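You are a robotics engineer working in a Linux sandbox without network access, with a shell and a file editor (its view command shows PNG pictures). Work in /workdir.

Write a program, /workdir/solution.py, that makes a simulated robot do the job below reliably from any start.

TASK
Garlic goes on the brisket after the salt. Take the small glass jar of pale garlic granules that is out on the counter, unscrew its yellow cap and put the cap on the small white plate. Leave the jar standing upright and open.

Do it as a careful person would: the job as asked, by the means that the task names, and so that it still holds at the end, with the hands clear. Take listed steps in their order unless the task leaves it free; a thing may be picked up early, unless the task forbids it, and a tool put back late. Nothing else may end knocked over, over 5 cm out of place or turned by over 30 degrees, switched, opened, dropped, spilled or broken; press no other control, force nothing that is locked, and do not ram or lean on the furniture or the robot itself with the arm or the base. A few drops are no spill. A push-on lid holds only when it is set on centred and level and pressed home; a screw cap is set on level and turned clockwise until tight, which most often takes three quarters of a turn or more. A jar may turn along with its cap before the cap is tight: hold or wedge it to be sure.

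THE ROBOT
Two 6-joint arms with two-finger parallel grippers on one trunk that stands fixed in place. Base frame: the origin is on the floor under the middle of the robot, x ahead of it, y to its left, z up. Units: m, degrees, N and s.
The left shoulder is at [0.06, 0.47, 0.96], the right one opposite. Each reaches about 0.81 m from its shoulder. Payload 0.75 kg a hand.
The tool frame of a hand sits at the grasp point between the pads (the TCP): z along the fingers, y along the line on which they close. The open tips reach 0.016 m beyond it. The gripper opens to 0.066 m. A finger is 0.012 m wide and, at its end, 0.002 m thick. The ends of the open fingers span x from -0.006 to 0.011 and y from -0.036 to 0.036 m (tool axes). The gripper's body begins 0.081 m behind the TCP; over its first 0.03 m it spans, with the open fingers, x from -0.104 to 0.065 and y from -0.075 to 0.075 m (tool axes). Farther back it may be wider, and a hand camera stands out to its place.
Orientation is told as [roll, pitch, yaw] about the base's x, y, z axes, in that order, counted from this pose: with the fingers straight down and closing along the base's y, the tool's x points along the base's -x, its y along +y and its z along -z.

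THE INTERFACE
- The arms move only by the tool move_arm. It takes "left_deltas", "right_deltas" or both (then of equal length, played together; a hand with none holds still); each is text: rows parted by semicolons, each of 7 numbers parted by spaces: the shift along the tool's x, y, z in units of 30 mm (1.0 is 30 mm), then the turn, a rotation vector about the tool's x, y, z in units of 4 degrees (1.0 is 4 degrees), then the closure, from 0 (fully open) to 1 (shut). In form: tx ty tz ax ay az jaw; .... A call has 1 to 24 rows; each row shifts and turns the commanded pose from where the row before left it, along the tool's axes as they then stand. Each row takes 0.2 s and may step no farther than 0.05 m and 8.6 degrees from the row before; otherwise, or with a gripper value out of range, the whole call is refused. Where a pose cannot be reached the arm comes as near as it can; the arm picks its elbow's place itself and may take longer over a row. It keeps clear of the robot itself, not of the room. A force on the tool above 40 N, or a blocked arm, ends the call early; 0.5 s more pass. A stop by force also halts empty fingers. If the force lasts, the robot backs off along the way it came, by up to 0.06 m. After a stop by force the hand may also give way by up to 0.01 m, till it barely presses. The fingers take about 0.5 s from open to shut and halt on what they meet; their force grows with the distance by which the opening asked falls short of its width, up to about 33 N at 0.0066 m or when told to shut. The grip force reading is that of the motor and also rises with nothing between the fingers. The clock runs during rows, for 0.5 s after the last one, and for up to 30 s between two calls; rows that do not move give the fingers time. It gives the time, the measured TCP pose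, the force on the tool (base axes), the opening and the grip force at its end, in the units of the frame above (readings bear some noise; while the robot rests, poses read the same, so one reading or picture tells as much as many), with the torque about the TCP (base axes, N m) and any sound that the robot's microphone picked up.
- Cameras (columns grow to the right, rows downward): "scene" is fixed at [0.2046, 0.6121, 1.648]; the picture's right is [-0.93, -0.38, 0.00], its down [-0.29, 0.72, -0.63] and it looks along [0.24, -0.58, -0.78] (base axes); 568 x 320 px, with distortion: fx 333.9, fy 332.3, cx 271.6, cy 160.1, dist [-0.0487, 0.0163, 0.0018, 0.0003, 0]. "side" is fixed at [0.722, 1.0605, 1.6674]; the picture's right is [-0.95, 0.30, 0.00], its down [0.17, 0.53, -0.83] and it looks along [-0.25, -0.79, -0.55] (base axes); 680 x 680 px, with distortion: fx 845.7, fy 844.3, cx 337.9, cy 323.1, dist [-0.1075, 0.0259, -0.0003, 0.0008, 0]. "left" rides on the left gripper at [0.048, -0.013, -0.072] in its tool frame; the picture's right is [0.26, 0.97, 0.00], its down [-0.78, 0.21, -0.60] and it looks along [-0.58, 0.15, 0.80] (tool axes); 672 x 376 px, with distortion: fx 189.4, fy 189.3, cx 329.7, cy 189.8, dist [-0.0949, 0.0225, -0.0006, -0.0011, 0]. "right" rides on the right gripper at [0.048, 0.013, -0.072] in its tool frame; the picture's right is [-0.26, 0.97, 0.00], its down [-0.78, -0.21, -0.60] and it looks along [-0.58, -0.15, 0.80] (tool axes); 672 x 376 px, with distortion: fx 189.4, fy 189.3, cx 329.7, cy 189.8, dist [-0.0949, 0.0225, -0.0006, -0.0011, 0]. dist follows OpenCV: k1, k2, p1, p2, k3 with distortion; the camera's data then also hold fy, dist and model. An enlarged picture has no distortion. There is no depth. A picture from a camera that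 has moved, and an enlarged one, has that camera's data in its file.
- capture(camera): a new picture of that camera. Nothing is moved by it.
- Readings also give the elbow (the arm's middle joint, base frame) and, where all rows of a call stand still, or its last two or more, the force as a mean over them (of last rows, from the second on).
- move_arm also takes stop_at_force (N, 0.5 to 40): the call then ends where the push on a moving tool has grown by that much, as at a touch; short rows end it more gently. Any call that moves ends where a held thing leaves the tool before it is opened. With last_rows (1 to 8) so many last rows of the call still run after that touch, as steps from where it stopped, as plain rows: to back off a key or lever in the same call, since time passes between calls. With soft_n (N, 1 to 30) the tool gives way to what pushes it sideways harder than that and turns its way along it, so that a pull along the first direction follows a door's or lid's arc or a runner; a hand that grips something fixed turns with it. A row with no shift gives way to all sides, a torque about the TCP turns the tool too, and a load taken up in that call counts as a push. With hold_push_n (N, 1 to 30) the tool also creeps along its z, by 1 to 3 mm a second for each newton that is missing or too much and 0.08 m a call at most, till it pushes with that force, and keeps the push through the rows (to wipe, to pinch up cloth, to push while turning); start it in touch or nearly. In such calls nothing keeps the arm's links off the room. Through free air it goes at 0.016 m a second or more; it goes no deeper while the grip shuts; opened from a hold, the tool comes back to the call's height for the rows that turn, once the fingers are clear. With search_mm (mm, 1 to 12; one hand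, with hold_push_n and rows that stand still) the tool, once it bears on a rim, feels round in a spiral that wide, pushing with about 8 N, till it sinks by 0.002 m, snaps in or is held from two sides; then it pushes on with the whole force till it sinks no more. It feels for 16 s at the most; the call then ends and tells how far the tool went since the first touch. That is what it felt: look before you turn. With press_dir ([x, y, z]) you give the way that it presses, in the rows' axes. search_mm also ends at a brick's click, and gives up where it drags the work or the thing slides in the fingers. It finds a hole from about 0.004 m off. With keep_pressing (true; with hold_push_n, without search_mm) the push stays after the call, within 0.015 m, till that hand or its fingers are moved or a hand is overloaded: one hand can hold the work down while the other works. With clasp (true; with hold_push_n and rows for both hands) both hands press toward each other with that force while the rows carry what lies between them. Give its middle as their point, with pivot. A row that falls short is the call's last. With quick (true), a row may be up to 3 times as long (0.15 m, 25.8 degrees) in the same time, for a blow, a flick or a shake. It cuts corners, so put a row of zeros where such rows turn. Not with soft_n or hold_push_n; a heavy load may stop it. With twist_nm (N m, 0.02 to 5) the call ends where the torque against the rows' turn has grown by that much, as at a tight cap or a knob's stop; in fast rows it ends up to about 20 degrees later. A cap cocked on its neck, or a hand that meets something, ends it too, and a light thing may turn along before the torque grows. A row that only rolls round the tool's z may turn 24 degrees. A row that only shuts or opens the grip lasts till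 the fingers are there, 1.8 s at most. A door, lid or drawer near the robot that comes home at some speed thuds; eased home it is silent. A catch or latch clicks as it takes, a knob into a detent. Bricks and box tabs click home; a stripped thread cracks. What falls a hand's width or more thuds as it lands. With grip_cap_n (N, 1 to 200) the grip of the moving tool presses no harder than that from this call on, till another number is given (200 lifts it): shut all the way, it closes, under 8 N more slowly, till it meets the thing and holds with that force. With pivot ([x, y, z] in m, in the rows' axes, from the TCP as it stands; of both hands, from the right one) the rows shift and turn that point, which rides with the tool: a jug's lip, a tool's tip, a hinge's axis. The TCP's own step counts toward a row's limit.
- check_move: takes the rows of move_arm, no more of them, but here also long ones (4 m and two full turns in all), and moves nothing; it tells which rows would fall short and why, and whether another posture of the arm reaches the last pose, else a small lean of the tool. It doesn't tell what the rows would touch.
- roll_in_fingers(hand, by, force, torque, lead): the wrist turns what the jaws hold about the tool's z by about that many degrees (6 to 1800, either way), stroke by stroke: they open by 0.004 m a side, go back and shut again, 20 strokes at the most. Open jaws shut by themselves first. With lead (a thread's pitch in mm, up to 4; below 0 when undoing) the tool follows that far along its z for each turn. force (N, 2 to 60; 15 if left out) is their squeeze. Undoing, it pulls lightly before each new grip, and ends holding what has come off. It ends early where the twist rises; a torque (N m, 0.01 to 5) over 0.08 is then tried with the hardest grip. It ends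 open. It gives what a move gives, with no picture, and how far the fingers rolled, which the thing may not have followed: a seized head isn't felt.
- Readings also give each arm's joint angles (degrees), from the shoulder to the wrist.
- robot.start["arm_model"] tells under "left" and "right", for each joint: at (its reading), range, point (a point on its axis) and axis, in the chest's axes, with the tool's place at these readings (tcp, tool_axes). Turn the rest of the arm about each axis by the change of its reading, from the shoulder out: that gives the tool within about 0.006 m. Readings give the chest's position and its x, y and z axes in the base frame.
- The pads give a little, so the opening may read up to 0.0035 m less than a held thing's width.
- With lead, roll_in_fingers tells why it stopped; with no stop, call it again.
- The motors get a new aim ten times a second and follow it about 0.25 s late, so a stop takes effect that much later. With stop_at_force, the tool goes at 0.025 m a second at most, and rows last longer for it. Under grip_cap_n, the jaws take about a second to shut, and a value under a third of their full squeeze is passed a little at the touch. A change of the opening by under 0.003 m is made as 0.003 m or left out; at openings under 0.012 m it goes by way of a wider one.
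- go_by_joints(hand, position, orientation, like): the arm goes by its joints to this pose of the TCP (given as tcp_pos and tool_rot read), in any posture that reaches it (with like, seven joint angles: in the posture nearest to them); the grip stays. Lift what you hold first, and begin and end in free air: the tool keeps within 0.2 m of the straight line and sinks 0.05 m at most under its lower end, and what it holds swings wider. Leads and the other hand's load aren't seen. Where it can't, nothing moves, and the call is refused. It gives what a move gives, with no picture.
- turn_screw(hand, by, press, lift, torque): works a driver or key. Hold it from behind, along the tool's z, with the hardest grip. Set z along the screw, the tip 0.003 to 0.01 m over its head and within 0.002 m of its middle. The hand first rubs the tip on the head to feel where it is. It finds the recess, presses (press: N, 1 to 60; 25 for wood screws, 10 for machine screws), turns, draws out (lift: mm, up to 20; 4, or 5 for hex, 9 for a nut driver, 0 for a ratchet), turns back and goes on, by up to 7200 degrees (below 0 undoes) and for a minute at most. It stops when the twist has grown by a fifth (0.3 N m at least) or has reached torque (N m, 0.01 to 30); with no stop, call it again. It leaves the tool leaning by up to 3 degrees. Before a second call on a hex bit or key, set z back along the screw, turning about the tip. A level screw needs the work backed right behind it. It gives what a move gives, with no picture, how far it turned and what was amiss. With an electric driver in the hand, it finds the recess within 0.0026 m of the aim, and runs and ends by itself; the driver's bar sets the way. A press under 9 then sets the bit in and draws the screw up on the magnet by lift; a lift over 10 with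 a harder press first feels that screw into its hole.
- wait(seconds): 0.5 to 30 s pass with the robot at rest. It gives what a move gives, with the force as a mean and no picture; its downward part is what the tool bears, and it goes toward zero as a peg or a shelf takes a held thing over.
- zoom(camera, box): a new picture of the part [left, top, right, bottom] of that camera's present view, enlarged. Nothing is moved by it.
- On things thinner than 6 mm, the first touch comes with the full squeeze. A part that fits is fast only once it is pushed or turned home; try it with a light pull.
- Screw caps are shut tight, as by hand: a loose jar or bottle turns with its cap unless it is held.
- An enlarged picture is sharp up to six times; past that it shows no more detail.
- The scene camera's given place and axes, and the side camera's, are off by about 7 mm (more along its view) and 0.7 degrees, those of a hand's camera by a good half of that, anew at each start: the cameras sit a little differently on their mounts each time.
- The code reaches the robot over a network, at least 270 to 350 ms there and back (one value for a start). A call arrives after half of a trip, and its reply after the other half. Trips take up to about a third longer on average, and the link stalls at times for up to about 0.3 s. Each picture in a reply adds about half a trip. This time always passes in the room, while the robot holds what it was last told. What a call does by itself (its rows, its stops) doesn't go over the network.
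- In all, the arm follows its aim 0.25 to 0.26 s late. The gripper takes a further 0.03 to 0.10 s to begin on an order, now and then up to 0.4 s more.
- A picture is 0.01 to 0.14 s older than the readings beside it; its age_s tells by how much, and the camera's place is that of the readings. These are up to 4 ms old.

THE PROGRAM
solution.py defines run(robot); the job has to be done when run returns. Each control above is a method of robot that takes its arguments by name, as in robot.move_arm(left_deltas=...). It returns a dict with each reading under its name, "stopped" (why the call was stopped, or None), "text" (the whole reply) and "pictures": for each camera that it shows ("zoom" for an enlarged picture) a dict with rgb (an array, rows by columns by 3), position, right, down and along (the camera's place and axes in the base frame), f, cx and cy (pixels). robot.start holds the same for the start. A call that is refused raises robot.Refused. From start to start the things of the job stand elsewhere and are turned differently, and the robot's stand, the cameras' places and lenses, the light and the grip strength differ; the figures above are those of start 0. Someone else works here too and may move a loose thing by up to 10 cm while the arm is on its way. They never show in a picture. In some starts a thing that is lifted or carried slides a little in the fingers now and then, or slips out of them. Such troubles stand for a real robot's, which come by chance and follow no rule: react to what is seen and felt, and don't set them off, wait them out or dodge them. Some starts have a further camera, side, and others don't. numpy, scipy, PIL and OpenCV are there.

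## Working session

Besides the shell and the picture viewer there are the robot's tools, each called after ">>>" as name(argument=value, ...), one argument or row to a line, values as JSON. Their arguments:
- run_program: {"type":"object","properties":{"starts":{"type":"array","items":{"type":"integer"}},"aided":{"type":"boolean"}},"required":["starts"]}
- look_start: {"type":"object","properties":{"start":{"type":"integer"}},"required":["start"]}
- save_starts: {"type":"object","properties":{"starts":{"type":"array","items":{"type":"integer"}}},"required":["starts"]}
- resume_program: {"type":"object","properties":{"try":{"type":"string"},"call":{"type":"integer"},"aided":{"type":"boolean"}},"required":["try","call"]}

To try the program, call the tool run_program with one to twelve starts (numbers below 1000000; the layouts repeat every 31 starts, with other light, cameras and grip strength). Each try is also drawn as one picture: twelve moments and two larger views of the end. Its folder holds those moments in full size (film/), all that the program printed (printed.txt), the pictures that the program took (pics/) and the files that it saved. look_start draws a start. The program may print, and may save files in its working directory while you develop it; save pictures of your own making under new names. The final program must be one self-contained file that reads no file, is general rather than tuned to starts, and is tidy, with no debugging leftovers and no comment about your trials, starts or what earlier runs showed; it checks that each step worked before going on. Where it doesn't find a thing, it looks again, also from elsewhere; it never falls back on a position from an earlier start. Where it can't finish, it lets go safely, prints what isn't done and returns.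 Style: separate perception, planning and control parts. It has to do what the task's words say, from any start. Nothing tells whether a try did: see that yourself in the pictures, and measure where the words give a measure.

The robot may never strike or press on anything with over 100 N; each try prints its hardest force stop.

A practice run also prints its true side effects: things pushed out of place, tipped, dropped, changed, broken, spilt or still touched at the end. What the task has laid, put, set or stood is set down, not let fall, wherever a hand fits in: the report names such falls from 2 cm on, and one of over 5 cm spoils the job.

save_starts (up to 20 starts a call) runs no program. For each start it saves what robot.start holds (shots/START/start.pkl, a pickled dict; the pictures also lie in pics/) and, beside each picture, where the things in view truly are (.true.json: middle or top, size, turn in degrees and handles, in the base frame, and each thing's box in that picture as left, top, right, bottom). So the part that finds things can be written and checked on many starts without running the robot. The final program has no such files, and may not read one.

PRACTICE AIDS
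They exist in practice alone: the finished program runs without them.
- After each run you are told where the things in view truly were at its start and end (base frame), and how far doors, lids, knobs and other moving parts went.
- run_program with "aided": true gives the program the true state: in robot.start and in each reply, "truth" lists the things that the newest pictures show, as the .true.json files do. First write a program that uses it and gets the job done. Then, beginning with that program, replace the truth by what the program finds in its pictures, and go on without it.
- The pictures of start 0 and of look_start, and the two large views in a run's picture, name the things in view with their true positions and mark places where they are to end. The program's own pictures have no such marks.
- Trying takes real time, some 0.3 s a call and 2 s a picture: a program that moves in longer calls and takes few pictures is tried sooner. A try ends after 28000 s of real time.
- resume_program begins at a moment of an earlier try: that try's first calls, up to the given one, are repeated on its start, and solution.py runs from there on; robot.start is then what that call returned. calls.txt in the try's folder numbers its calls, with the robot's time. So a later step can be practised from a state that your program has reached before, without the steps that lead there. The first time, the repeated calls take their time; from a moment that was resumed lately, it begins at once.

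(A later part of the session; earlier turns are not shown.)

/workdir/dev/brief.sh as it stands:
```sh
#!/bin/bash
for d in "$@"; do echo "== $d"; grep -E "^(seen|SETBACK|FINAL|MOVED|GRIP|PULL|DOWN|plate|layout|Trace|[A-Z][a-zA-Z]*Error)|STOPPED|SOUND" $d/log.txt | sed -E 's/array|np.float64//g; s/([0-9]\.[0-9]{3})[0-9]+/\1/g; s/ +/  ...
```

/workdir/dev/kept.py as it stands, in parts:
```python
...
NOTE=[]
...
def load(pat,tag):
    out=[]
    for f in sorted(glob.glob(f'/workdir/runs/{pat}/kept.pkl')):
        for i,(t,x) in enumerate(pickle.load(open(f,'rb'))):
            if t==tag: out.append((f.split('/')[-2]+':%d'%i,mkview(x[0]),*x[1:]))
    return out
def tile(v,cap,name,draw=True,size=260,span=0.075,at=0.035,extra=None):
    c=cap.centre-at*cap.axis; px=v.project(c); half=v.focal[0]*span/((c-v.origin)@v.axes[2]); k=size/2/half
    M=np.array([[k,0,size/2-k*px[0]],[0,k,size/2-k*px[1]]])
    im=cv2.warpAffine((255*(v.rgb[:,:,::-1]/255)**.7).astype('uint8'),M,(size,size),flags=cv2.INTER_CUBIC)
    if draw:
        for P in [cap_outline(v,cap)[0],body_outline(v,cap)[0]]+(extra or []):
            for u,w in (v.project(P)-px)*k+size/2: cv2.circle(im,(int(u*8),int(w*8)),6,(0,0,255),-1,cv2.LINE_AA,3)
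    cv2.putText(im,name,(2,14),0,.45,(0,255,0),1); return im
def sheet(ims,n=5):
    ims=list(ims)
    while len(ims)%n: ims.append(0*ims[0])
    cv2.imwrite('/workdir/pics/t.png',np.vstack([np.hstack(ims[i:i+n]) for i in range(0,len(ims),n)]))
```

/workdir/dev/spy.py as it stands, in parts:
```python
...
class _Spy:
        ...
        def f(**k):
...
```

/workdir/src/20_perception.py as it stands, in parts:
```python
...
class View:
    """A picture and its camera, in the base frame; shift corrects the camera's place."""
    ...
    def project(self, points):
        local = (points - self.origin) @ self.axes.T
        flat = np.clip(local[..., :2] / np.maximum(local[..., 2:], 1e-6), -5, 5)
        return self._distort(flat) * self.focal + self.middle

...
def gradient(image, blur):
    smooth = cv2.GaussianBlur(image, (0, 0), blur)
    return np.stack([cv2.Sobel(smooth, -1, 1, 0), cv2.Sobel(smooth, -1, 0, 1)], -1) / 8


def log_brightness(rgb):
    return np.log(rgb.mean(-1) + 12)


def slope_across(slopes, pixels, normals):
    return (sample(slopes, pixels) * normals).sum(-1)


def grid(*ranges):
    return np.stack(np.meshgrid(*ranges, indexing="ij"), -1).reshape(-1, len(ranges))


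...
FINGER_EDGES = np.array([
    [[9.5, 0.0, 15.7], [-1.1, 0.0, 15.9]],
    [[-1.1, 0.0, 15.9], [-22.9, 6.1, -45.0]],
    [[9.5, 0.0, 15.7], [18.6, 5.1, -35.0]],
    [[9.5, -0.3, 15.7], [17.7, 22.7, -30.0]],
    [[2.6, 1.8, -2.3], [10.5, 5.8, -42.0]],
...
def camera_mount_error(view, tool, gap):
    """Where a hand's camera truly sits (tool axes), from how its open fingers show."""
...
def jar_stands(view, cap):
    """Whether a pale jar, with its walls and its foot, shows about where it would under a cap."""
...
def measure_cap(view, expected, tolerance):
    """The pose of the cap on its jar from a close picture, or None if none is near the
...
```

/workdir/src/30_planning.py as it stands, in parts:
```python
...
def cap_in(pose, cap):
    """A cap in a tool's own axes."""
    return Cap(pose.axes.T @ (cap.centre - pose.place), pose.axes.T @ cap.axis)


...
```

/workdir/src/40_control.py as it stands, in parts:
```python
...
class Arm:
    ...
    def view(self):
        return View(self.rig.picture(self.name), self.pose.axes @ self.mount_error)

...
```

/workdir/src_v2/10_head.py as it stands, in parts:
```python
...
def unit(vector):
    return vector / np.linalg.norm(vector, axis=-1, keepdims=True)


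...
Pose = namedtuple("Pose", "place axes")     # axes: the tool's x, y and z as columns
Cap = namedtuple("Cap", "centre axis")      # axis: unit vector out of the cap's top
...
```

View /workdir/runs/017_start129/film.png

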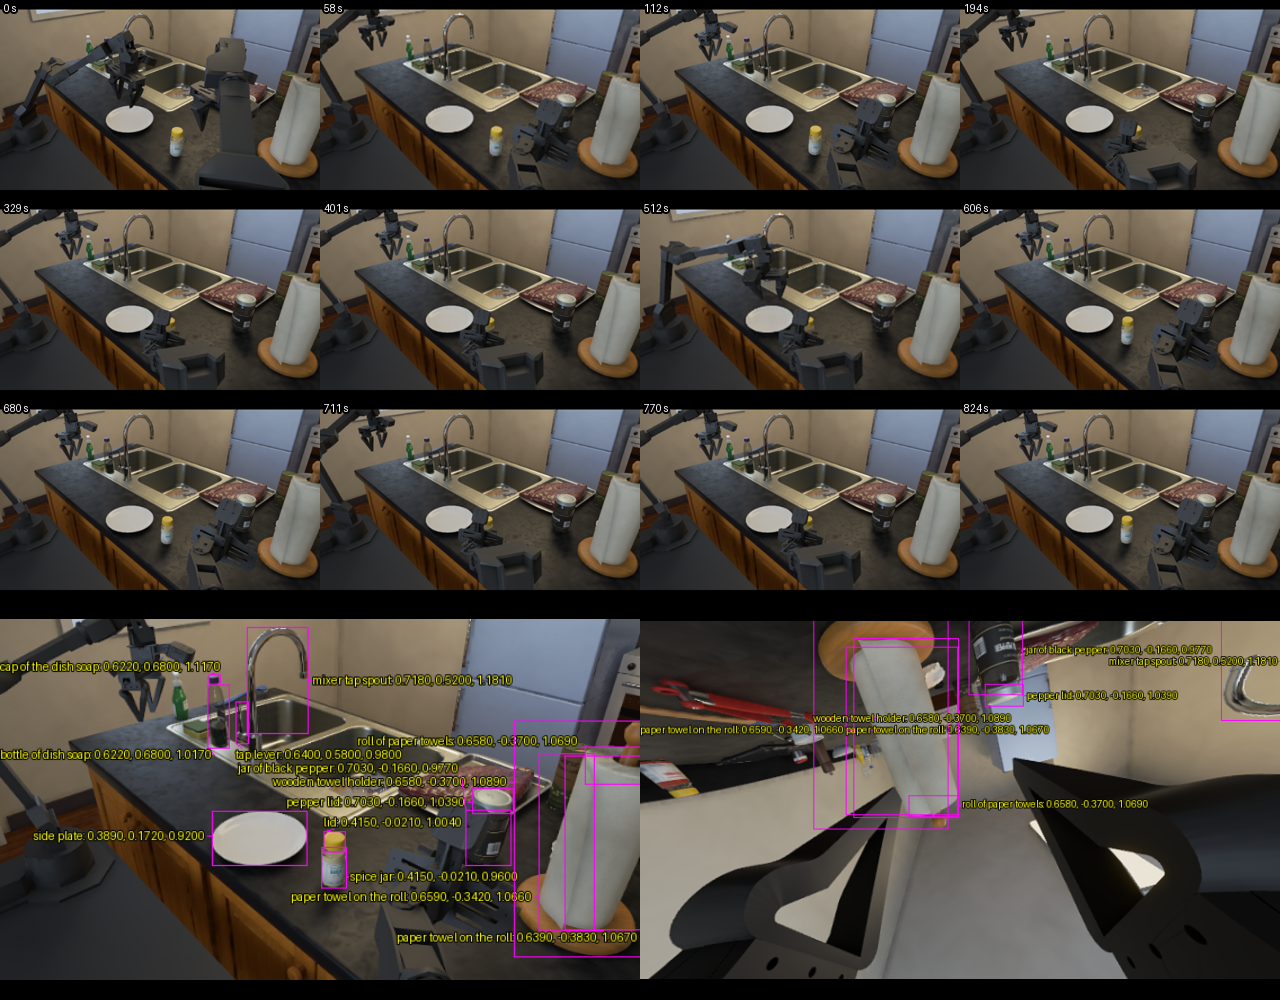

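```bash
cd /workdir && python - <<'E'
import cv2, numpy as np
d='runs/017_start129/pics/'
ims=[cv2.imread(d+n+'.png') for n in ('002_scene','003_side','019_scene','020_side','021_left')]
H=330
ims=[cv2.resize(i,(int(i.shape[1]*H/i.shape[0]),H)) for i in ims]
rows=[np.hstack(ims[:2]),np.hstack(ims[2:4]),ims[4]]
W=max(r.shape[1] for r in rows)
cv2.imwrite('pics/t.png',np.vstack([np.pad(r,((0,0),(0,W-r.shape[1]),(0,0))) for r in rows]))
E
W=220 dev/brief.sh runs/017_start130 | sed -n '1,32p'; grep -B14 -m1 "SETBACK the fingers" runs/017_start130/log.txt | cut -c1-200
```

```text
== runs/017_start130
seen right (([-14.7, 19.5, 10.3]), ([-1.3, -0.8]), ([ 7.5, 21.5, 128.1]))
seen right (([-0.4, 0.4, -2.7]), ([ 0.2, -0.7]), ([-41. , 0.9, 74.7]))
seen right (([-0.1, -0.8, -0.4]), ([-1.3, -0.9]), ([-49.5, -1.3, 32.8]))
seen right (([ 0.1, -0.8, -1.1]), ([-0.7, -0.7]), ([-39.5, -0.7, -9.3]))
seen right (([-1.5, -0.1, -1.5]), ([-0.7, -0.8]), ([-37.6, -0.5, -10.3]))
layout Layout(jar=([ 0.552, -0.13 , 0.91 ]), plate=([0.492, 0.068, 0.91 ]), edge=(0.356), clarity=np.float32(0.920)) station Station(foot=([ 0.426, -0.075, 0.91 ]), axis=([-0.235, 0.350, 0.906])) offset [-0.020 0.015 0.0
seen right (([1.3, 0.2, 1.8]), ([ 0.9, -0.6]), ([-39.7, -0.6, -9.5]))
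seen right (([-0.9, 0.2, -0.4]), ([-2.4, -0.7]), ([-39.1, 0.1, -10.1]))
seen right (([3.5, 2.7, 5.3]), ([-11.4, 20.4]), ([-45. , -1.4, -6.8]))
seen left (([ 6.7, 14. , -2. ]), ([-15.7, 19.7]), ([ 26. , 67.9, 109.3]))
seen left (([-1.6, -1. , 0.4]), ([-15.4, 20. ]), ([ 1.6, -0.2, 40.3]))
seen left (([ 5.5, -4.5, 2.1]), ([-16.2, 18.8]), ([ 9.4, 3.7, 10.1]))
GRIP 0.0 0.041 [ 0.395 -0.035 0.972]
SETBACK the fingers missed the cap
seen right (([-14.7, 21. , 11.8]), ([-0.4, -1.7]), ([ 5.6, 24.3, 135.3]))
seen right (([ 0. , 1.1, -2.5]), ([ 1.6, -0.7]), ([-40.4, 1.4, 74.7]))
seen right (([-1.3, -1. , -2. ]), ([ 0.6, -1.1]), ([-49.2, -1.9, 29.5]))
seen right (([ 1. , -1. , -0.2]), ([ 0. , -1.3]), ([-40.7, -2.2, -6.5]))
seen right (([-2.3, 1.7, 0.7]), ([ 0.2, -0.8]), ([-41. , 0.3, -7.9]))
layout Layout(jar=([ 0.429, -0.065, 0.91 ]), plate=([0.492, 0.068, 0.91 ]), edge=(0.356), clarity=np.float32(0.921)) station Station(foot=([ 0.416, -0.075, 0.91 ]), axis=([-0.222, 0.340, 0.913])) offset [-0.023 0.014 0.0
seen right (([ 0.3, -0.2, 1. ]), ([ 0.8, -0.5]), ([-42. , 0. , -7.9]))
seen right (([-1. , -0.5, -3.3]), ([ 0.3, -1.2]), ([-38.6, -0. , -8.2]))
seen right (([0.7, 1.5, 1.9]), ([-15.3, 18.6]), ([-41. , 0.1, -7.4]))
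seen left (([ 7.4, 16. , 2.8]), ([-15.1, 18.6]), ([ 20.7, 62.5, 114.7]))
seen left (([ 0.2, -1.1, 0.1]), ([-14.7, 19.8]), ([ 4.9, 4.5, 43.3]))
seen left (([ 5.7, -4.6, 2.1]), ([-15.3, 18.4]), ([9.2, 4.6, 8.5]))
GRIP 0.0 0.041 [ 0.379 -0.038 0.972]
SETBACK the fingers missed the cap
seen right (([-18. , 21.2, 11.8]), ([-0.3, -1.5]), ([ 6.9, 26.1, 131.7]))
seen right (([-0.4, 0.4, -2.9]), ([ 0.9, -1.3]), ([-38.9, -1. , 74.7]))
seen right (([-0.5, -0.7, -1.1]), ([ 0.4, -1.1]), ([-49.5, -0. , 31.9]))
#32 move_arm {'left_deltas': 2} t=54.6
      l [0.3818, 0.0063, 1.0497] [25.4, 4.9, -151.0] F[-10.5, 16.8, -6.7] T[-0.22, -0.11, -0.01] gap 0.0541 0.1 q[56, 24, 0, 62, -2, 68, -96]
#33 move_arm {'left_deltas': 6} t=56.6
      l [0.3881, -0.0032, 1.0198] [20.5, 16.6, 179.5] F[1.2, -3.0, 5.5] T[0.32, 0.08, 0.03] gap 0.0541 0.0 q[56, 27, 0, 64, -1, 63, -128]
MV left way [  6.  -9. -29.] err [-0.2 -1.  -0.9] [-0.4  0.5  0.1]
#34 zoom {'camera': 'left', 'box': [232, 43, 445, 256]} t=None
      share 0.89
seen left (array([ 5.5, -4.5,  2.1]), array([-16.2,  18.8]), array([ 9.4,  3.7, 10.1]))
#35 move_arm {'left_deltas': 1} t=58.7
      l [0.3932, -0.0052, 1.0207] [19.5, 17.0, 179.1] F[-13.3, 17.1, -6.6] T[-0.32, -0.11, 0.05] gap 0.0541 0.1 q[56, 28, 0, 61, -2, 65, -128]
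MV left way [ 6. -4.  3.] err [-0.6  1.6 -2.1] [0.5 0.  0. ]
#36 move_arm {'left_deltas': 2} t=60.1
      l [0.3944, -0.0054, 1.0215] [19.4, 17.3, 179.1] F[-10.2, 15.6, -5.9] T[-0.14, -0.04, -0.02] gap 0.0 25.8 q[56, 28, 0, 61, -2, 65, -128]
GRIP 0.0 0.0418 [ 0.3953 -0.035   0.9722]
SETBACK the fingers missed the cap
```

View /workdir/pics/t.png

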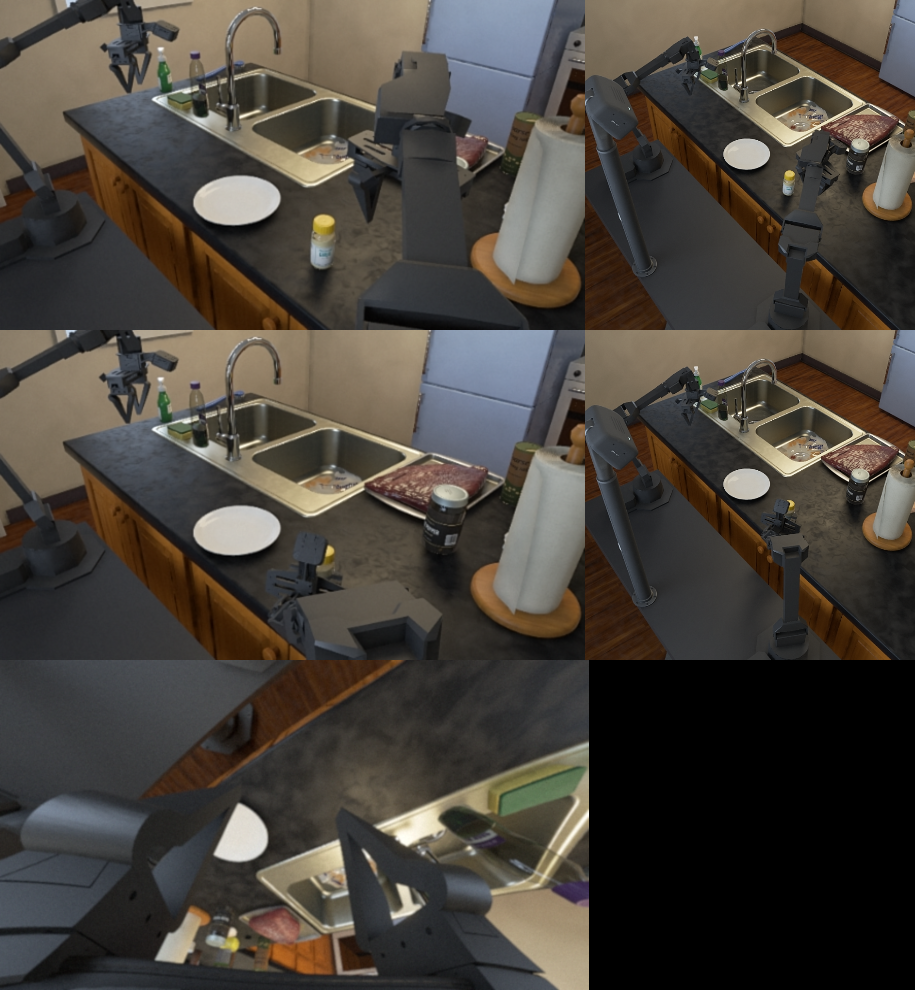

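```bash
cd /workdir && cat > dev/t_top.py <<'E'
exec(open('/workdir/dev/kept.py').read())
ims=[]
for name,v,exp,old,pose in load(sys.argv[1],'top')[:int(sys.argv[2])]:
    exp=Cap(*exp); pose=Pose(*pose); new=measure_cap(v,exp,0.1)
    print(name,NOTE[-1],new and cap_in(pose,new).centre*1e3, 'cam',pose.axes.T@(v.origin-pose.place)*1e3)
    gap=0.054
    s,e=FINGER_EDGES[:, :1] + [0, gap / 2, 0], FINGER_EDGES[:, 1:] + [0, gap / 2, 0]
    pts=(s+(e-s)*np.linspace(0,.6,8)[:,None]).reshape(-1,3); pts=np.vstack([pts,pts*[1,-1,1]])@pose.axes.T+pose.place
    ims.append(tile(v,new or exp,name,size=400,span=.06,at=.01,extra=[pts]))
sheet(ims,3)
E
python dev/t_top.py 017_start130 6
```

```text
017_start130:8 ('      share 0.98',) [ 26.   67.9 109.3] cam [ 57.8 -24.1 -90.2]
017_start130:9 ('      share 0.96',) [ 1.6 -0.2 40.3] cam [ 57.8 -24.5 -90.5]
017_start130:10 ('      share 0.89',) [ 9.4  3.7 10.1] cam [ 57.1 -24.4 -90.1]
017_start130:19 ('      share 0.93',) [ 20.7  62.5 114.7] cam [ 57.7 -25.1 -90.7]
017_start130:20 ('      share 1.00',) [ 4.9  4.5 43.3] cam [ 58.1 -24.1 -90.5]
017_start130:21 ('      share 0.91',) [9.2 4.6 8.5] cam [ 57.3 -24.3 -90.2]
```

View /workdir/pics/t.png

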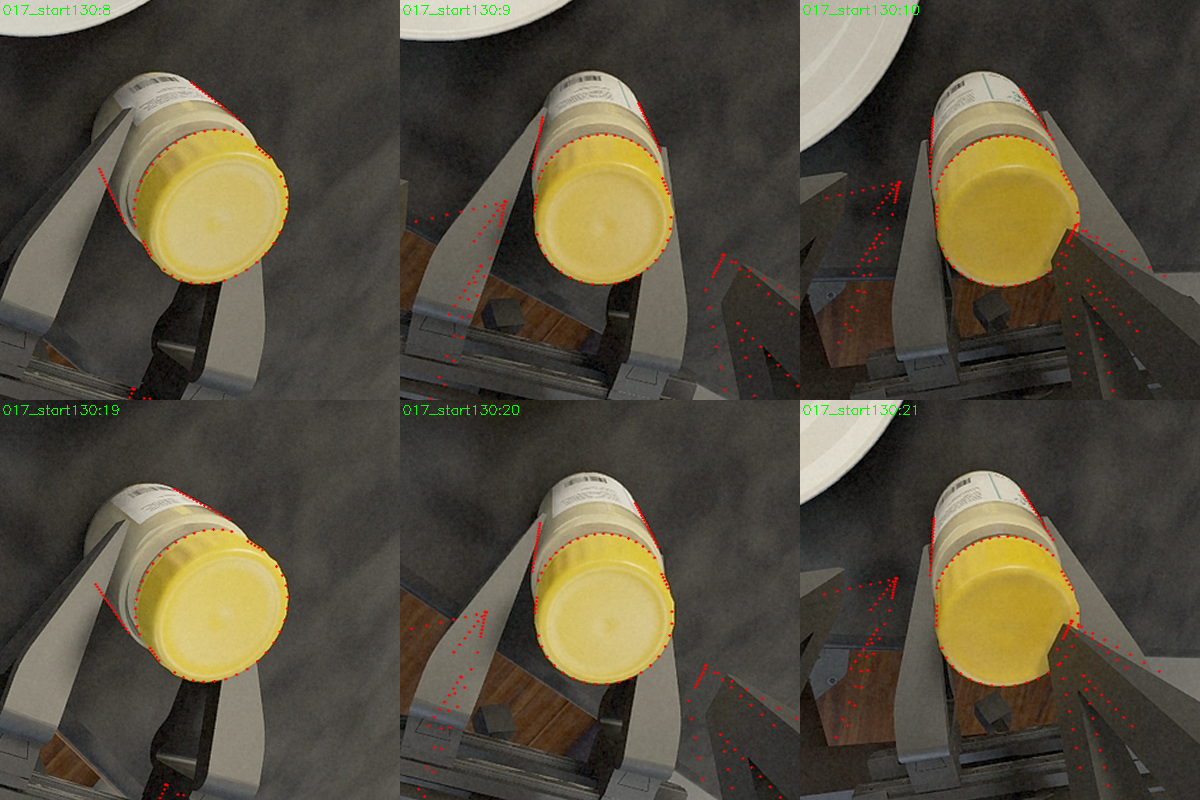

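```bash
cd /workdir && ls shots | tr '\n' ' '; cat runs/017_start130/pics/000_left.json; cat > dev/mount_data.py <<'E'
exec(open('/workdir/dev/kept.py').read())
import json,os
def pose_of(r,h):
    return Pose(np.array(r[h+'_tcp_pos'],float),Rotation.from_euler('xyz',r[h+'_tool_rot'],degrees=True).as_matrix()*[-1,1,-1])
def pic(f):
    j=json.load(open(f[:-4]+'.json')); j['rgb']=cv2.imread(f)[:,:,::-1]; return j
def firsts():
    out={}
    for d in sorted(glob.glob('/workdir/shots/*/start.pkl')):
        s=pickle.load(open(d,'rb')); n=int(d.split('/')[-2])
        for h in ('left','right'): out[n,h]=(s['pictures'][h],pose_of(s,h),s[h+'_finger_gap'])
    for d in sorted(glob.glob('/workdir/runs/01[7-9]*/calls.pkl')+glob.glob('/workdir/runs/0[2-9]*/calls.pkl')):
        s,_=pickle.load(open(d,'rb')); D=os.path.dirname(d); n=int(D.split('start')[-1])
        for h in ('left','right'): out[n,h]=(pic(D+'/pics/000_%s.png'%h),pose_of(s,h),s[h+'_finger_gap'])
    return out
E
cat > dev/t_mount.py <<'E'
exec(open('/workdir/dev/mount_data.py').read())
F=firsts(); A=[]
for (n,h),(p,pose,gap) in F.items():
    v=View(p); e=camera_mount_error(v,pose,gap); c=v.axes@pose.axes@e*1e3; A.append(c)
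    if np.linalg.norm(c/[1,1,2])>7.5: print(n,h,e*1e3,c)
A=np.array(A); print(len(A),np.median(A,0),1.48*np.median(np.abs(A-np.median(A,0)),0),np.percentile(np.abs(A),[90,95,99],axis=0))
E
time python dev/t_mount.py
```

```text
0 1 10 11 12 13 14 15 16 17 18 19 2 20 21 22 23 24 25 26 27 28 29 3 30 31 32 33 34 35 36 37 38 39 4 5 6 7 8 9 {"position": [0.2361, 0.0446, 1.1884], "right": [-0.2562, 0.9666, 0.0121], "down": [0.7783, 0.1988, 0.5957], "along": [0.5734, 0.1621, -0.8031], "f": 189.4, "cx": 329.7, "cy": 189.8, "fy": 189.3, "dist": [-0.0949, 0.0225, -0.0006, -0.0011, 0], "model": "radial", "age_s": 0.12}3 right [-4.3  6.4  3.2] [7.3 0.1 4. ]
33 right [ 3.9  7.2 -8. ] [ 6.   0.2 -9.8]
130 left [ 10.1 -10.9 -17.5] [ -8.    0.4 -21.5]
104 [-0.  -0.1 -0.9] [2.  2.5 5. ] [[ 4.2  3.9  9.2]
 [ 5.8  4.7 11. ]
 [ 7.3  5.6 12.5]]
real	0m16.858s
user	0m12.961s
sys	0m4.492s
```

View /workdir/runs/017_start130/pics/000_left.png

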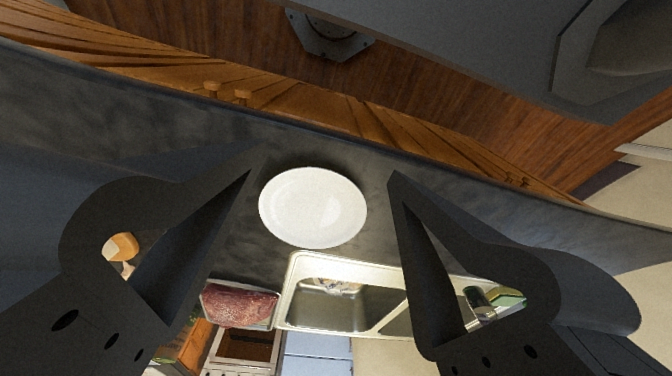

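```bash
cd /workdir && cat > dev/t_mount2.py <<'E'
exec(open('/workdir/dev/mount_data.py').read())
def est(view, rgbs, tool, gap, cap=9, lam=0.0):
    start, end = FINGER_EDGES[:, :1] + [0, gap / 2, 0], FINGER_EDGES[:, 1:] + [0, gap / 2, 0]
    points = (start + (end - start) * np.linspace(0.15, 0.85, 9)[:, None]).reshape(-1, 3)
    tangents = np.repeat(unit(end - start)[:, 0], 9, axis=0)
    points, tangents = (np.vstack([a, a * [1, -1, 1]]) @ tool.axes.T for a in (points, tangents))
    points += tool.place
    _, normals = view.normals(points, tangents)
    best = np.zeros(3)
    for blur, span, step in ((2.5, 0.008, 0.001), (1.0, 0.0015, 0.0003)):
        steps = np.arange(-span, span + step / 2, step)
        sh = best + grid(steps, steps, 2.5 * steps)
        px=view.project(points - (sh@view.axes)[:, None])
        sc=0
        for rgb in rgbs:
            strength = np.abs(slope_across(gradient(log_brightness(rgb), blur), px, normals))
            sc=sc+np.sqrt(np.minimum(strength,cap/blur)).mean(1)
        sc=sc*np.exp(-lam*((sh/[.0025,.0025,.005])**2).sum(1))
        best = sh[sc.argmax()]
    return best*1e3
for d in sorted(glob.glob('/workdir/runs/01[3-9]*/calls.pkl')):
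    s,calls=pickle.load(open(d,'rb')); D=os.path.dirname(d)
    p=pic(D+'/pics/000_left.png'); v=View(p); pose=pose_of(s,'left'); gap=s['left_finger_gap']
    others=sorted(glob.glob(D+'/pics/*_left.png'))[1:]
    if not others: continue
    o=View(pic(others[-1])).rgb
    ref=est(v,[o],pose,gap,.1,.003)
    print(D[-12:],ref,'old',est(v,[v.rgb],pose,gap)-ref,'cap',est(v,[v.rgb],pose,gap,.05,0)-ref,'prior',est(v,[v.rgb],pose,gap,.05,.005)-ref,'both',est(v,[v.rgb,o],pose,gap,.05,.005)-ref)
    if 'start130' in D: print(est(v,[v.rgb],pose,gap,.05,.005))
D='/workdir/runs/017_start130'; s,calls=pickle.load(open(D+'/calls.pkl','rb')); v=View(pic(D+'/pics/000_left.png')); pose=pose_of(s,'left'); gap=s['left_finger_gap']
for cap,lam in ((9,0),(.05,0),(.03,0),(.05,.005),(.05,.01)): print(cap,lam,est(v,[v.rgb],pose,gap,cap,lam))
E
python dev/t_mount2.py
```

```text
/013_start14 [-0.   0.4  1.5] old [ 0.  -0.4  1. ] cap [ 0.2 -0.3  0.8] prior [ 0.2 -0.3  0.8] both [0. 0. 0.]
/013_start15 [  3.3   0.9 -12.2] old [-0.3 -0.6  1.5] cap [-0.4  0.   1. ] prior [-0.4 -0.6  1.8] both [-0.4 -1.4  3.5]
/013_start16 [ 2.  -2.4  1.8] old [-0.3 -0.6  1.5] cap [-0.4 -0.9  1.5] prior [-0.4 -0.9  1.5] both [-0.3 -0.9  1.5]
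/013_start29 [4.3 0.4 2.5] old [0.  0.1 0.2] cap [ 0.1 -0.1  0.8] prior [ 0.1 -0.1  0.8] both [0.3 0.2 0. ]
/014_start19 [ 1.4 -1.   4.2] old [-0.1 -0.3  0.8] cap [ 0.2  0.1 -0.2] prior [ 0.2  0.7 -1.7] both [ 0.2  0.1 -0.5]
/014_start20 [3.7 0.4 3.3] old [ 0.  -0.3  0.7] cap [ 0.  -0.7  0.7] prior [ 0.  -0.7  0.7] both [0. 0. 0.]
/014_start21 [ 6.3 -0.2  2.2] old [ 0.   0.2 -0.5] cap [ 0.   0.5 -1.2] prior [ 0.   0.5 -1.2] both [ 0.   0.2 -0.5]
/014_start26 [ 2.7  1.3 -7.5] old [ 0.  -0.9  1.5] cap [0. 0. 0.] prior [ 0.  -0.3  0.8] both [0. 0. 0.]
/014_start28 [ 0.7  2.3 -0.8] old [-0.3 -0.3  0.7] cap [-0.3 -0.1  0.3] prior [-0.3 -0.1  0.3] both [-0.3 -0.1  0.3]
/014_start29 [4.3 0.7 1.8] old [ 0.  -0.2  1. ] cap [ 0.1 -0.4  1.5] prior [ 0.1 -0.4  1.5] both [ 0.  -0.4  0.8]
/014_start30 [ 0.4 -3.5 -0.3] old [-0.1 -0.1  0.3] cap [-0.1 -0.1  0.3] prior [-0.1  0.2 -0.5] both [-0.1  0.   0. ]
/015_start12 [-0. -2. -5.] old [ 0.  -0.3  0.8] cap [ 0.  -0.3  0.8] prior [ 0.  -0.3  0.8] both [ 0.  -0.3  0.8]
/015_start23 [ 1.  -0.7 -1.5] old [ 0.  -0.6  1.5] cap [0. 0. 0.] prior [0. 0. 0.] both [0. 0. 0.]
/015_start24 [ 1.7 -1.3  1.8] old [-0.3 -0.4  0.8] cap [ 0.   0.  -0.3] prior [ 0.   0.  -0.3] both [ 0.   0.6 -1.5]
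/015_start27 [-3.7  1.7  0.7] old [ 0.1 -0.7  1.8] cap [ 0.1 -0.8  2. ] prior [ 0.1 -0.8  2. ] both [ 0.1 -0.7  1.8]
/016_start12 [-0.  -2.6 -3.5] old [ 0.   0.3 -0.7] cap [ 0.   0.3 -0.7] prior [ 0.   0.3 -0.7] both [0. 0. 0.]
/016_start20 [3.7 0.4 3.3] old [ 0.  -0.3  0.7] cap [ 0.  -0.7  0.7] prior [ 0.  -0.7  0.7] both [-0.1  0.   0. ]
/016_start23 [ 1.  -0.7 -1.5] old [ 0.  -0.6  1.5] cap [0. 0. 0.] prior [0. 0. 0.] both [0. 0. 0.]
/016_start27 [-3.3  1.2  2. ] old [-0.3 -0.2  0.5] cap [-0.3 -0.3  0.8] prior [-0.3 -0.3  0.8] both [ 0.  -0.6  1.5]
s/016_start5 [-0.6 -2.8 -1.2] old [-0.4  0.5 -1.3] cap [-0.4  0.5 -2. ] prior [-0.4  0.8 -2. ] both [-0.3  0.3 -1.3]
017_start124 [ -9.5  -0.5 -20.8] old [ 8.5 -1.2 24.2] cap [ 8.8 -1.  23.5] prior [ 8.8 -1.  23.5] both [ 8.5 -2.2 25.8]
017_start125 [-0.3  1.3 -2.3] old [-0.3  0.  -0.3] cap [-0.1  0.  -0.3] prior [-0.1  0.  -0.3] both [-0.1  0.  -0.3]
017_start126 [ 0.9 -1.1 -3. ] old [ 0.1 -0.5  1.2] cap [ 0.  -0.9  2.2] prior [ 0.  -0.9  2.2] both [ 0.  -0.9  2.2]
017_start127 [-3.3  2.  -0.8] old [-0.1  0.1 -0.3] cap [-0.1  0.7 -1.8] prior [-0.2  0.2 -0.5] both [-0.1  0.2 -0.5]
017_start128 [ 3.  -1.   0.7] old [ 0.  -0.1  0.3] cap [ 0.  -0.1  0.3] prior [ 0.  -0.1  0.3] both [0. 0. 0.]
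017_start129 [ -2.3   0.3 -13.3] old [ 0.3 -1.2  1.5] cap [ 0.5 -1.3  2. ] prior [ 0.4 -2.4  7. ] both [ 0.5 -0.9  1. ]
017_start131 [-6.7  2.4 -3.5] old [ 0.  -0.7  1.8] cap [ 0.3 -1.   2.5] prior [ 0.4 -1.1  2.8] both [ 0.1 -0.5  1.3]
017_start132 [ 5.   3.6 -2.3] old [ 0.  -0.6  0.7] cap [-0.3  0.  -0.7] prior [-0.1 -0.3  0. ] both [-0.1 -0.7  1. ]
017_start133 [-2.7 -0.8  1.3] old [ 0.  -0.8  1.3] cap [ 0.3  0.2 -0.5] prior [ 0.3  0.2 -0.5] both [ 0.3  0.2 -0.5]
017_start134 [-0.4 -2.7 -9.8] old [-0.3  0.4 -1. ] cap [-0.1  0.4 -1.5] prior [-0.2  0.1 -1.3] both [ 0.   0.1 -0.3]
017_start135 [ -1.    4.2 -13. ] old [ 0.3 -1.1  2. ] cap [ 0.4 -1.   2.5] prior [ 0.4 -1.3  3.3] both [ 0.4 -1.   2.5]
9 0 [ -8.    0.4 -21.5]
0.05 0 [ -7.1  -0.4 -15. ]
0.03 0 [-1.1 -1.4  1.3]
0.05 0.005 [-1.3 -1.4  1.8]
0.05 0.01 [-1.3 -1.4  1.8]
```

```bash
cd /workdir && W=250 dev/brief.sh runs/017_start135 | grep -vE "^(seen|GRIP)"; grep -B22 -A22 "^DOWN" runs/017_start135/log.txt | grep -E "^MV|  l \[|^#" | cut -c1-170; python - <<'E'
import glob,re
for f in sorted(glob.glob('/workdir/runs/017*/log.txt')):
    t=open(f).read(); print(f[-20:-8], re.findall(r'walls (\S+)',t)[:3], re.findall(r'offset \[(.*?)\]',t)[:1])
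E
```

```text
== runs/017_start135
layout Layout(jar=([ 0.445, -0.209, 0.91 ]), plate=([0.51 , 0.002, 0.91 ]), edge=(0.330), clarity=np.float32(0.912)) station Station(foot=([ 0.38, -0.08, 0.91]), axis=([-0.188, 0.323, 0.927])) offset [ 0.015 -0.019 -0.005]
SETBACK the jar has slid in the fingers
layout Layout(jar=([ 0.378, -0.082, 0.91 ]), plate=([0.51 , 0.002, 0.91 ]), edge=(0.330), clarity=np.float32(0.914)) station Station(foot=([ 0.38, -0.08, 0.91]), axis=([-0.188, 0.323, 0.927])) offset [ 0.021 -0.019 -0.006]
PULL 0.006 [ 0.387 -0.079 0.957] 0.038
plate [ 0.531 -0.017 0.91 ] (([ 0.519, -0.01 , 0.91 ]), np.float32(0.545)) 0.037
plate [ 0.519 -0.01 0.91 ] (([ 0.525, -0.007, 0.91 ]), np.float32(0.572)) 0.037
DOWN [0.514 0.007 0.945] 0.037
plate [ 0.525 -0.007 0.91 ] (([ 0.513, -0.001, 0.91 ]), np.float32(0.733)) 0.066
FINAL [([0.000, 0.006, 0.009 ])]
      l [0.3441, -0.0284, 1.0411] [25.6, -8.6, -122.2] F[2.1, -2.4, -7.3] T[-0.37, -0.21, 0.02] gap 0.0381 33.3 q[62, 26, 0, 61, -6, 67, -57]
MV left way [-6.  7. 19.] err [ 1.1  1.5 -0.5] [0.2 0.1 0.2]
#87 move_arm {'left_deltas': 2} t=146.4
      l [0.3933, -0.027, 1.0517] [25.8, -9.0, -122.3] F[-14.2, 23.0, -11.5] T[-0.24, -0.23, -0.03] gap 0.0381 32.9 q[57, 33, 0, 48, -3, 72, -63]
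MV left way [50.  3. 10.] err [-0.7 -1.5  0.6] [-0.4  0.  -0.1]
#88 move_arm {'left_deltas': 20} t=151.4
      l [0.4597, 0.0109, 1.0351] [-19.1, -19.1, 0.4] F[-3.5, 4.6, 0.8] T[0.23, 0.18, -0.02] gap 0.0376 31.7 q[49, 35, 0, 46, -2, 72, 47]
MV left way [ 67.  39. -17.] err [-0.3 -0.9  0.2] [ 0.1  0.2 -0.2]
#89 capture {'camera': 'left'} t=None
#90 move_arm {'left_deltas': 2} t=153.4
      l [0.478, 0.0114, 0.9866] [-17.3, -17.4, -0.7] F[-10.2, 10.5, -0.7] T[0.39, 0.22, -0.03] gap 0.0376 31.0 q[48, 40, 0, 46, 0, 69, 44]
MV left way [ 18.   1. -50.] err [ 0.7 -0.8  1.6] [-0.5  0.   0.3]
#91 capture {'camera': 'left'} t=None
#92 move_arm {'left_deltas': 4} t=155.8
      l [0.5111, 0.0108, 0.9527] [-17.3, -18.1, -0.3] F[-24.0, 22.3, -5.8] T[-0.08, -0.18, 0.04] gap 0.0374 30.6 q[46, 47, 0, 40, 0, 68, 42]
MV left way [ 33.  -1. -32.] err [ 0.2  0.5 -2.3] [ 0.3 -0.  -0.1]
#93 move_arm {'left_deltas': 10, 'hold_push_n': 2, 'press_dir': [0.3106764296307318, 0.2826594960017668, 0.9075151598689292]} t=158.7
      l [0.5133, 0.0087, 0.9461] [-18.0, -18.7, -0.1] F[-21.6, 21.4, -4.9] T[-0.25, -0.37, 0.04] gap 0.0374 30.8 q[46, 47, 0, 42, 0, 65, 42]
#94 move_arm {'left_deltas': 10, 'hold_push_n': 2, 'press_dir': [0.3206129905856763, 0.292704073070137, 0.9008505069521033]} t=161.5
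      l [0.5144, 0.0078, 0.9459] [-18.5, -19.2, 0.1] F[16.3, -17.1, 18.4] T[0.61, 0.46, 0.04] gap 0.0374 30.6 q[46, 47, 0, 43, 0, 64, 42]
#95 move_arm {'left_deltas': 1} t=162.6
      l [0.5143, 0.0079, 0.9461] [-18.4, -19.1, 0.0] F[-5.0, 3.6, 5.0] T[0.06, -0.05, 0.02] gap 0.0374 30.8 q[46, 47, 0, 43, 0, 64, 42]
MV left way [0. 0. 2.] err [-0.1  0.1 -1.8] [ 0.1  0.1 -0.1]
#96 move_arm {'left_deltas': 2} t=164.2
      l [0.5145, 0.0081, 0.9464] [-18.3, -19.3, 0.0] F[-6.9, 6.9, -1.9] T[-0.2, -0.02, -0.03] gap 0.0545 0.0 q[46, 47, 0, 43, 0, 64, 42]
#97 move_arm {'left_deltas': 3} t=165.6
      l [0.5018, 0.0201, 0.9435] [-16.4, -17.3, -0.8] F[21.7, -22.4, 1.6] T[-0.21, -0.35, -0.01] gap 0.0545 0.1 q[46, 44, 0, 48, 0, 65, 42]
MV left way [-12.  12.  25.] err [ -1.1   0.4 -28. ] [ 1.8  2.  -0.2]
#98 move_arm {'left_deltas': 4} t=167.3
      l [0.452, 0.0693, 1.0039] [-16.7, -17.3, -0.7] F[15.8, -17.7, 4.3] T[0.0, -0.11, 0.03] gap 0.0545 0.1 q[46, 25, 0, 69, 0, 62, 42]
MV left way [-49.  50.  60.] err [-0.8 -0.7  0.4] [-0.3  0.   0. ]
#99 move_arm {'left_deltas': 2} t=168.5
      l [0.4503, 0.071, 1.0032] [-16.4, -16.9, -0.8] F[4.0, -5.0, -3.5] T[-0.23, -0.32, 0.01] gap 0.066 0.0 q[46, 25, 0, 69, 0, 63, 42]
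#100 move_arm {'right_deltas': 5} t=170.4
MV right way [ 15. -20.   1.] err [ 0.4 -2.5  1.8] [ 0.3  0.4 -0.2]
#101 move_arm {'right_deltas': 10, 'hold_push_n': 2, 'press_dir': [0.9505157316277838, -0.08197913703901372, 0.29966525494030444]} t=173.2
#102 move_arm {'right_deltas': 1} t=174.4
MV right way [0. 0. 2.] err [-0.9 -0.3 -1.8] [-0.2  0.5  0.1]
#103 move_arm {'right_deltas': 2} t=175.9
017_start124 ['0.92/0.44'] ['-0.0306  0.0058 -0.0009']
017_start125 ['0.52/0.43', '0.78/0.44'] [' 0.0072 -0.0048 -0.0015']
017_start126 ['0.94/0.29'] ['-0.0008 -0.0087 -0.0008']
017_start127 ['0.89/0.48'] [' 0.0087 -0.0302 -0.0016']
017_start128 ['0.94/1.00'] [' 0.0034 -0.0153  0.0004']
017_start129 [] ['-0.0078 -0.0775  0.0036']
017_start130 [] ['-0.0208  0.0159  0.0049']
017_start131 ['0.97/0.45'] ['-0.0223 -0.0034 -0.0091']
017_start132 ['0.96/0.37'] [' 0.0102 -0.0165 -0.0058']
017_start133 ['0.88/0.28'] ['-0.0009 -0.0072 -0.0037']
017_start134 ['0.93/0.65'] ['-0.0045  0.0075 -0.002 ']
017_start135 ['0.86/0.38'] [' 0.0153 -0.0192 -0.0057']
```

```bash
cd /workdir && cat > dev/t_press.py <<'E'
import glob,re,sys
for f in sorted(glob.glob('/workdir/runs/%s/log.txt'%sys.argv[1])):
    L=open(f).read().split('\n'); out=[]; i=0
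    while i<len(L) and len(out)<5:
        if 'hold_push_n' in L[i]:
            h='left' if 'left_deltas' in L[i] else 'right'; zs=[]; fz=None
            while 'hold_push_n' in L[i]:
                m=re.match(r'\s+[lr] \[.*?, .*?, (.*?)\] .* F\[.*?, .*?, (.*?)\]',L[i+1]); zs.append(float(m.group(1))); fz=m.group(2); i+=2
            errs=[]
            for l in L[i:i+400]:
                if l.startswith('MV '+h):
                    m=re.match(r'MV \w+ way \[(.*?)\] err \[(.*?)\]',l); errs.append('%s>%s'%(m.group(1).split()[2],m.group(2).split()[2]))
                    if len(errs)==3: break
                if 'hold_push_n' in l and h in l: break
            out.append('%s n%d F%s %s'%(h[0],len(zs),fz,' '.join(errs)))
        i+=1
    print(f[-20:-8],' | '.join(out))
E
python dev/t_press.py '01[47]*'
```

```text
/014_start19 r n2 F6.5 3.>-2.2 | l n3 F7.3 2.>-1.8 28.>1.2 60.>1.1 | r n1 F4.1 2.>-4.2 4.>7.4 -1.>0.6
/014_start20 r n1 F6.2 2.>-0.8 4.>1.1 5.>1. | r n2 F7.2 7.>0.2 | r n2 F5.5 -1.>-0.7 | l n3 F5.3 2.>-1.8 28.>-2. 60.>3.6 | r n1 F9.6 2.>-1.7 4.>0.8 5.>0.3
/014_start21 r n2 F5.7 3.>-2.2 | l n3 F8.0 2.>0.2 28.>-3.5 60.>2.5 | r n1 F4.5 2.>-1.8 4.>6.8 -1.>0.4
/014_start23 
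/014_start24 
/014_start26 r n2 F7.1 5.>-2.3 | r n1 F6.0 1.>-0.4 | l n3 F2.3 2.>0.1 28.>0.3 60.>1.6 | r n1 F6.1 2.>-1.9 4.>5.7 0.>-0.4
/014_start27 
/014_start28 r n2 F9.2 3.>-2.5 | l n3 F7.8 2.>-1.5 28.>-0.9 60.>2.9 | r n1 F7.8 2.>-2.2 4.>1.4 5.>2.
/014_start29 r n3 F6.1 6.>-0.1 | r n2 F5.6 -0.>0.5 | l n2 F12.8 2.>-1.8 28.>-1.1 60.>2.1 | r n1 F5.9 2.>-1.8 4.>1.4 5.>1.4
/014_start30 r n2 F6.7 5.>-3. | r n1 F5.2 1.>-2. | l n3 F10.7 2.>-1.5 28.>0. 60.>4. | r n1 F6.8 2.>-1.8 4.>3.4 3.>0.3
017_start124 r n2 F7.3 3.>-1.9 | l n3 F6.0 2.>-1.6 28.>0.2 60.>3.2 | r n1 F6.1 2.>-1.8 4.>-0.9 7.>1.8 | l n3 F10.6 2.>-2. 28.>-1.4 60.>3.6 | l n3 F9.2 2.>-1.9 28.>-1.3 60.>2.6
017_start125 r n1 F4.1 3.>9.4 | l n3 F10.6 2.>-1.9 28.>1.8 60.>1.1 | r n1 F4.9 2.>-4.3 4.>6.9 -1.>-0.8
017_start126 r n1 F4.6 5.>2.3 | r n3 F5.9 0.>-0. | l n3 F4.7 2.>-2. 28.>0.1 60.>3.6 | r n1 F6.5 2.>-1.9 4.>3.7 2.>0.4
017_start127 r n2 F5.7 5.>-4.1 | r n1 F5.7 2.>-1.6 | l n3 F13.5 2.>-1.6 28.>-2. 60.>3.2 | r n1 F7.0 2.>-1.9 4.>2.9 3.>1.7
017_start128 r n2 F6.9 3.>-2.7 | l n3 F8.4 2.>-2. 28.>-1.2 60.>1.7 | r n1 F4.5 2.>-2.1 4.>5.4 1.>0.8 | l n3 F2.8 2.>0.1 28.>-1.9 60.>1.1
017_start129 r n1 F5.4 2.>1.3 4.>1.1 5.>0.4 | r n1 F5.6 2.>0.4 4.>-1.9 8.>1.3 | r n1 F6.1 2.>-0.3 4.>-1.6 8.>1.4 | r n1 F7.9 2.>-2.1 4.>2.3 4.>1.1 | r n2 F7.5 5.>-1.
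017_start130 r n1 F5.2 6.>1.5 | r n2 F6.3 -1.>-0.1 | r n1 F8.0 2.>-1.9 4.>2.1 4.>0.7 | r n1 F5.6 6.>1.9 | r n2 F7.5 -0.>-0.6
017_start131 r n2 F6.0 5.>-3.2 | r n1 F4.4 1.>0.1 | l n3 F9.6 2.>-2. 28.>-1.4 60.>2.9 | r n1 F4.4 2.>-2.3 4.>7.9 -2.>0.9
017_start132 r n2 F6.3 5.>-3.6 | r n1 F5.9 1.>-1.4 | l n2 F15.9 2.>-1.8 28.>-1.3 60.>1.5 | r n1 F6.8 2.>-1.8 4.>6.1 -0.>0.9
017_start133 r n2 F7.2 5.>-4.9 | r n1 F6.4 2.>-1.8 | l n3 F6.7 2.>1.3 28.>-2.6 60.>2.2 | r n1 F8.0 2.>-2. 4.>2. 4.>1.8
017_start134 r n2 F5.8 3.>-2.7 | l n3 F8.4 2.>-1.4 28.>-1.5 60.>2.1 | r n1 F4.8 2.>-2. 4.>4.4 2.>1.3
017_start135 r n1 F7.0 2.>-2.3 4.>2.2 4.>2.8 | r n2 F8.6 1.>1.8 | l n2 F18.4 2.>-1.8 25.>-28. 60.>0.4 | r n1 F7.4 2.>-1.8 4.>0.4 6.>0.4
```

```bash
cd /workdir && cat > dev/t_open.py <<'E'
exec(open('/workdir/dev/kept.py').read())
ims=[]; last={}
for name,v,exp,old,pose in load(sys.argv[1],'hold'):
    if old is None: last[name.split(':')[0]]=(name,v,Cap(*exp))
for name,v,exp in last.values():
    out=[]; side=unit(np.cross(exp.axis,exp.centre-v.origin))
    for d in (0,-0.035,0.035,-0.06,0.06):
        r=jar_stands(v,Cap(exp.centre+d*side,exp.axis)); out.append(NOTE[-1][0].split()[-1]+'ft'[int(r)])
    print(name,out)
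    ims.append(tile(v,exp,name,size=240,span=.09))
sheet(ims,5)
E
python dev/t_open.py '017*'
```

```text
017_start124:17 ['0.92/0.46t', '0.62/0.67f', '0.65/1.59f', '0.51/0.64f', '0.67/1.56f']
017_start125:17 ['0.51/0.42f', '0.58/0.60f', '0.77/1.60f', '0.56/0.65f', '0.67/1.08f']
017_start126:17 ['0.93/0.29t', '0.58/0.80f', '0.60/1.24f', '0.50/1.57f', '0.62/1.44f']
017_start127:17 ['0.90/0.23t', '0.57/0.63f', '0.66/1.12f', '0.57/0.64f', '0.56/1.78f']
017_start128:17 ['0.94/0.96t', '0.51/0.65f', '0.73/1.12f', '0.49/1.04f', '0.67/1.33f']
017_start131:17 ['0.97/0.47t', '0.62/0.92f', '0.70/1.59f', '0.55/0.68f', '0.75/1.15f']
017_start132:17 ['0.97/0.35t', '0.66/0.99f', '0.62/1.42f', '0.49/0.66f', '0.70/0.92t']
017_start133:17 ['0.88/0.27t', '0.61/0.99f', '0.66/1.29f', '0.59/0.72f', '0.70/1.27f']
017_start134:17 ['0.94/0.66t', '0.58/0.89f', '0.60/1.49f', '0.54/0.73f', '0.59/0.84f']
017_start135:22 ['0.86/0.41t', '0.68/0.85t', '0.60/1.34f', '0.53/1.67f', '0.57/1.48f']
```

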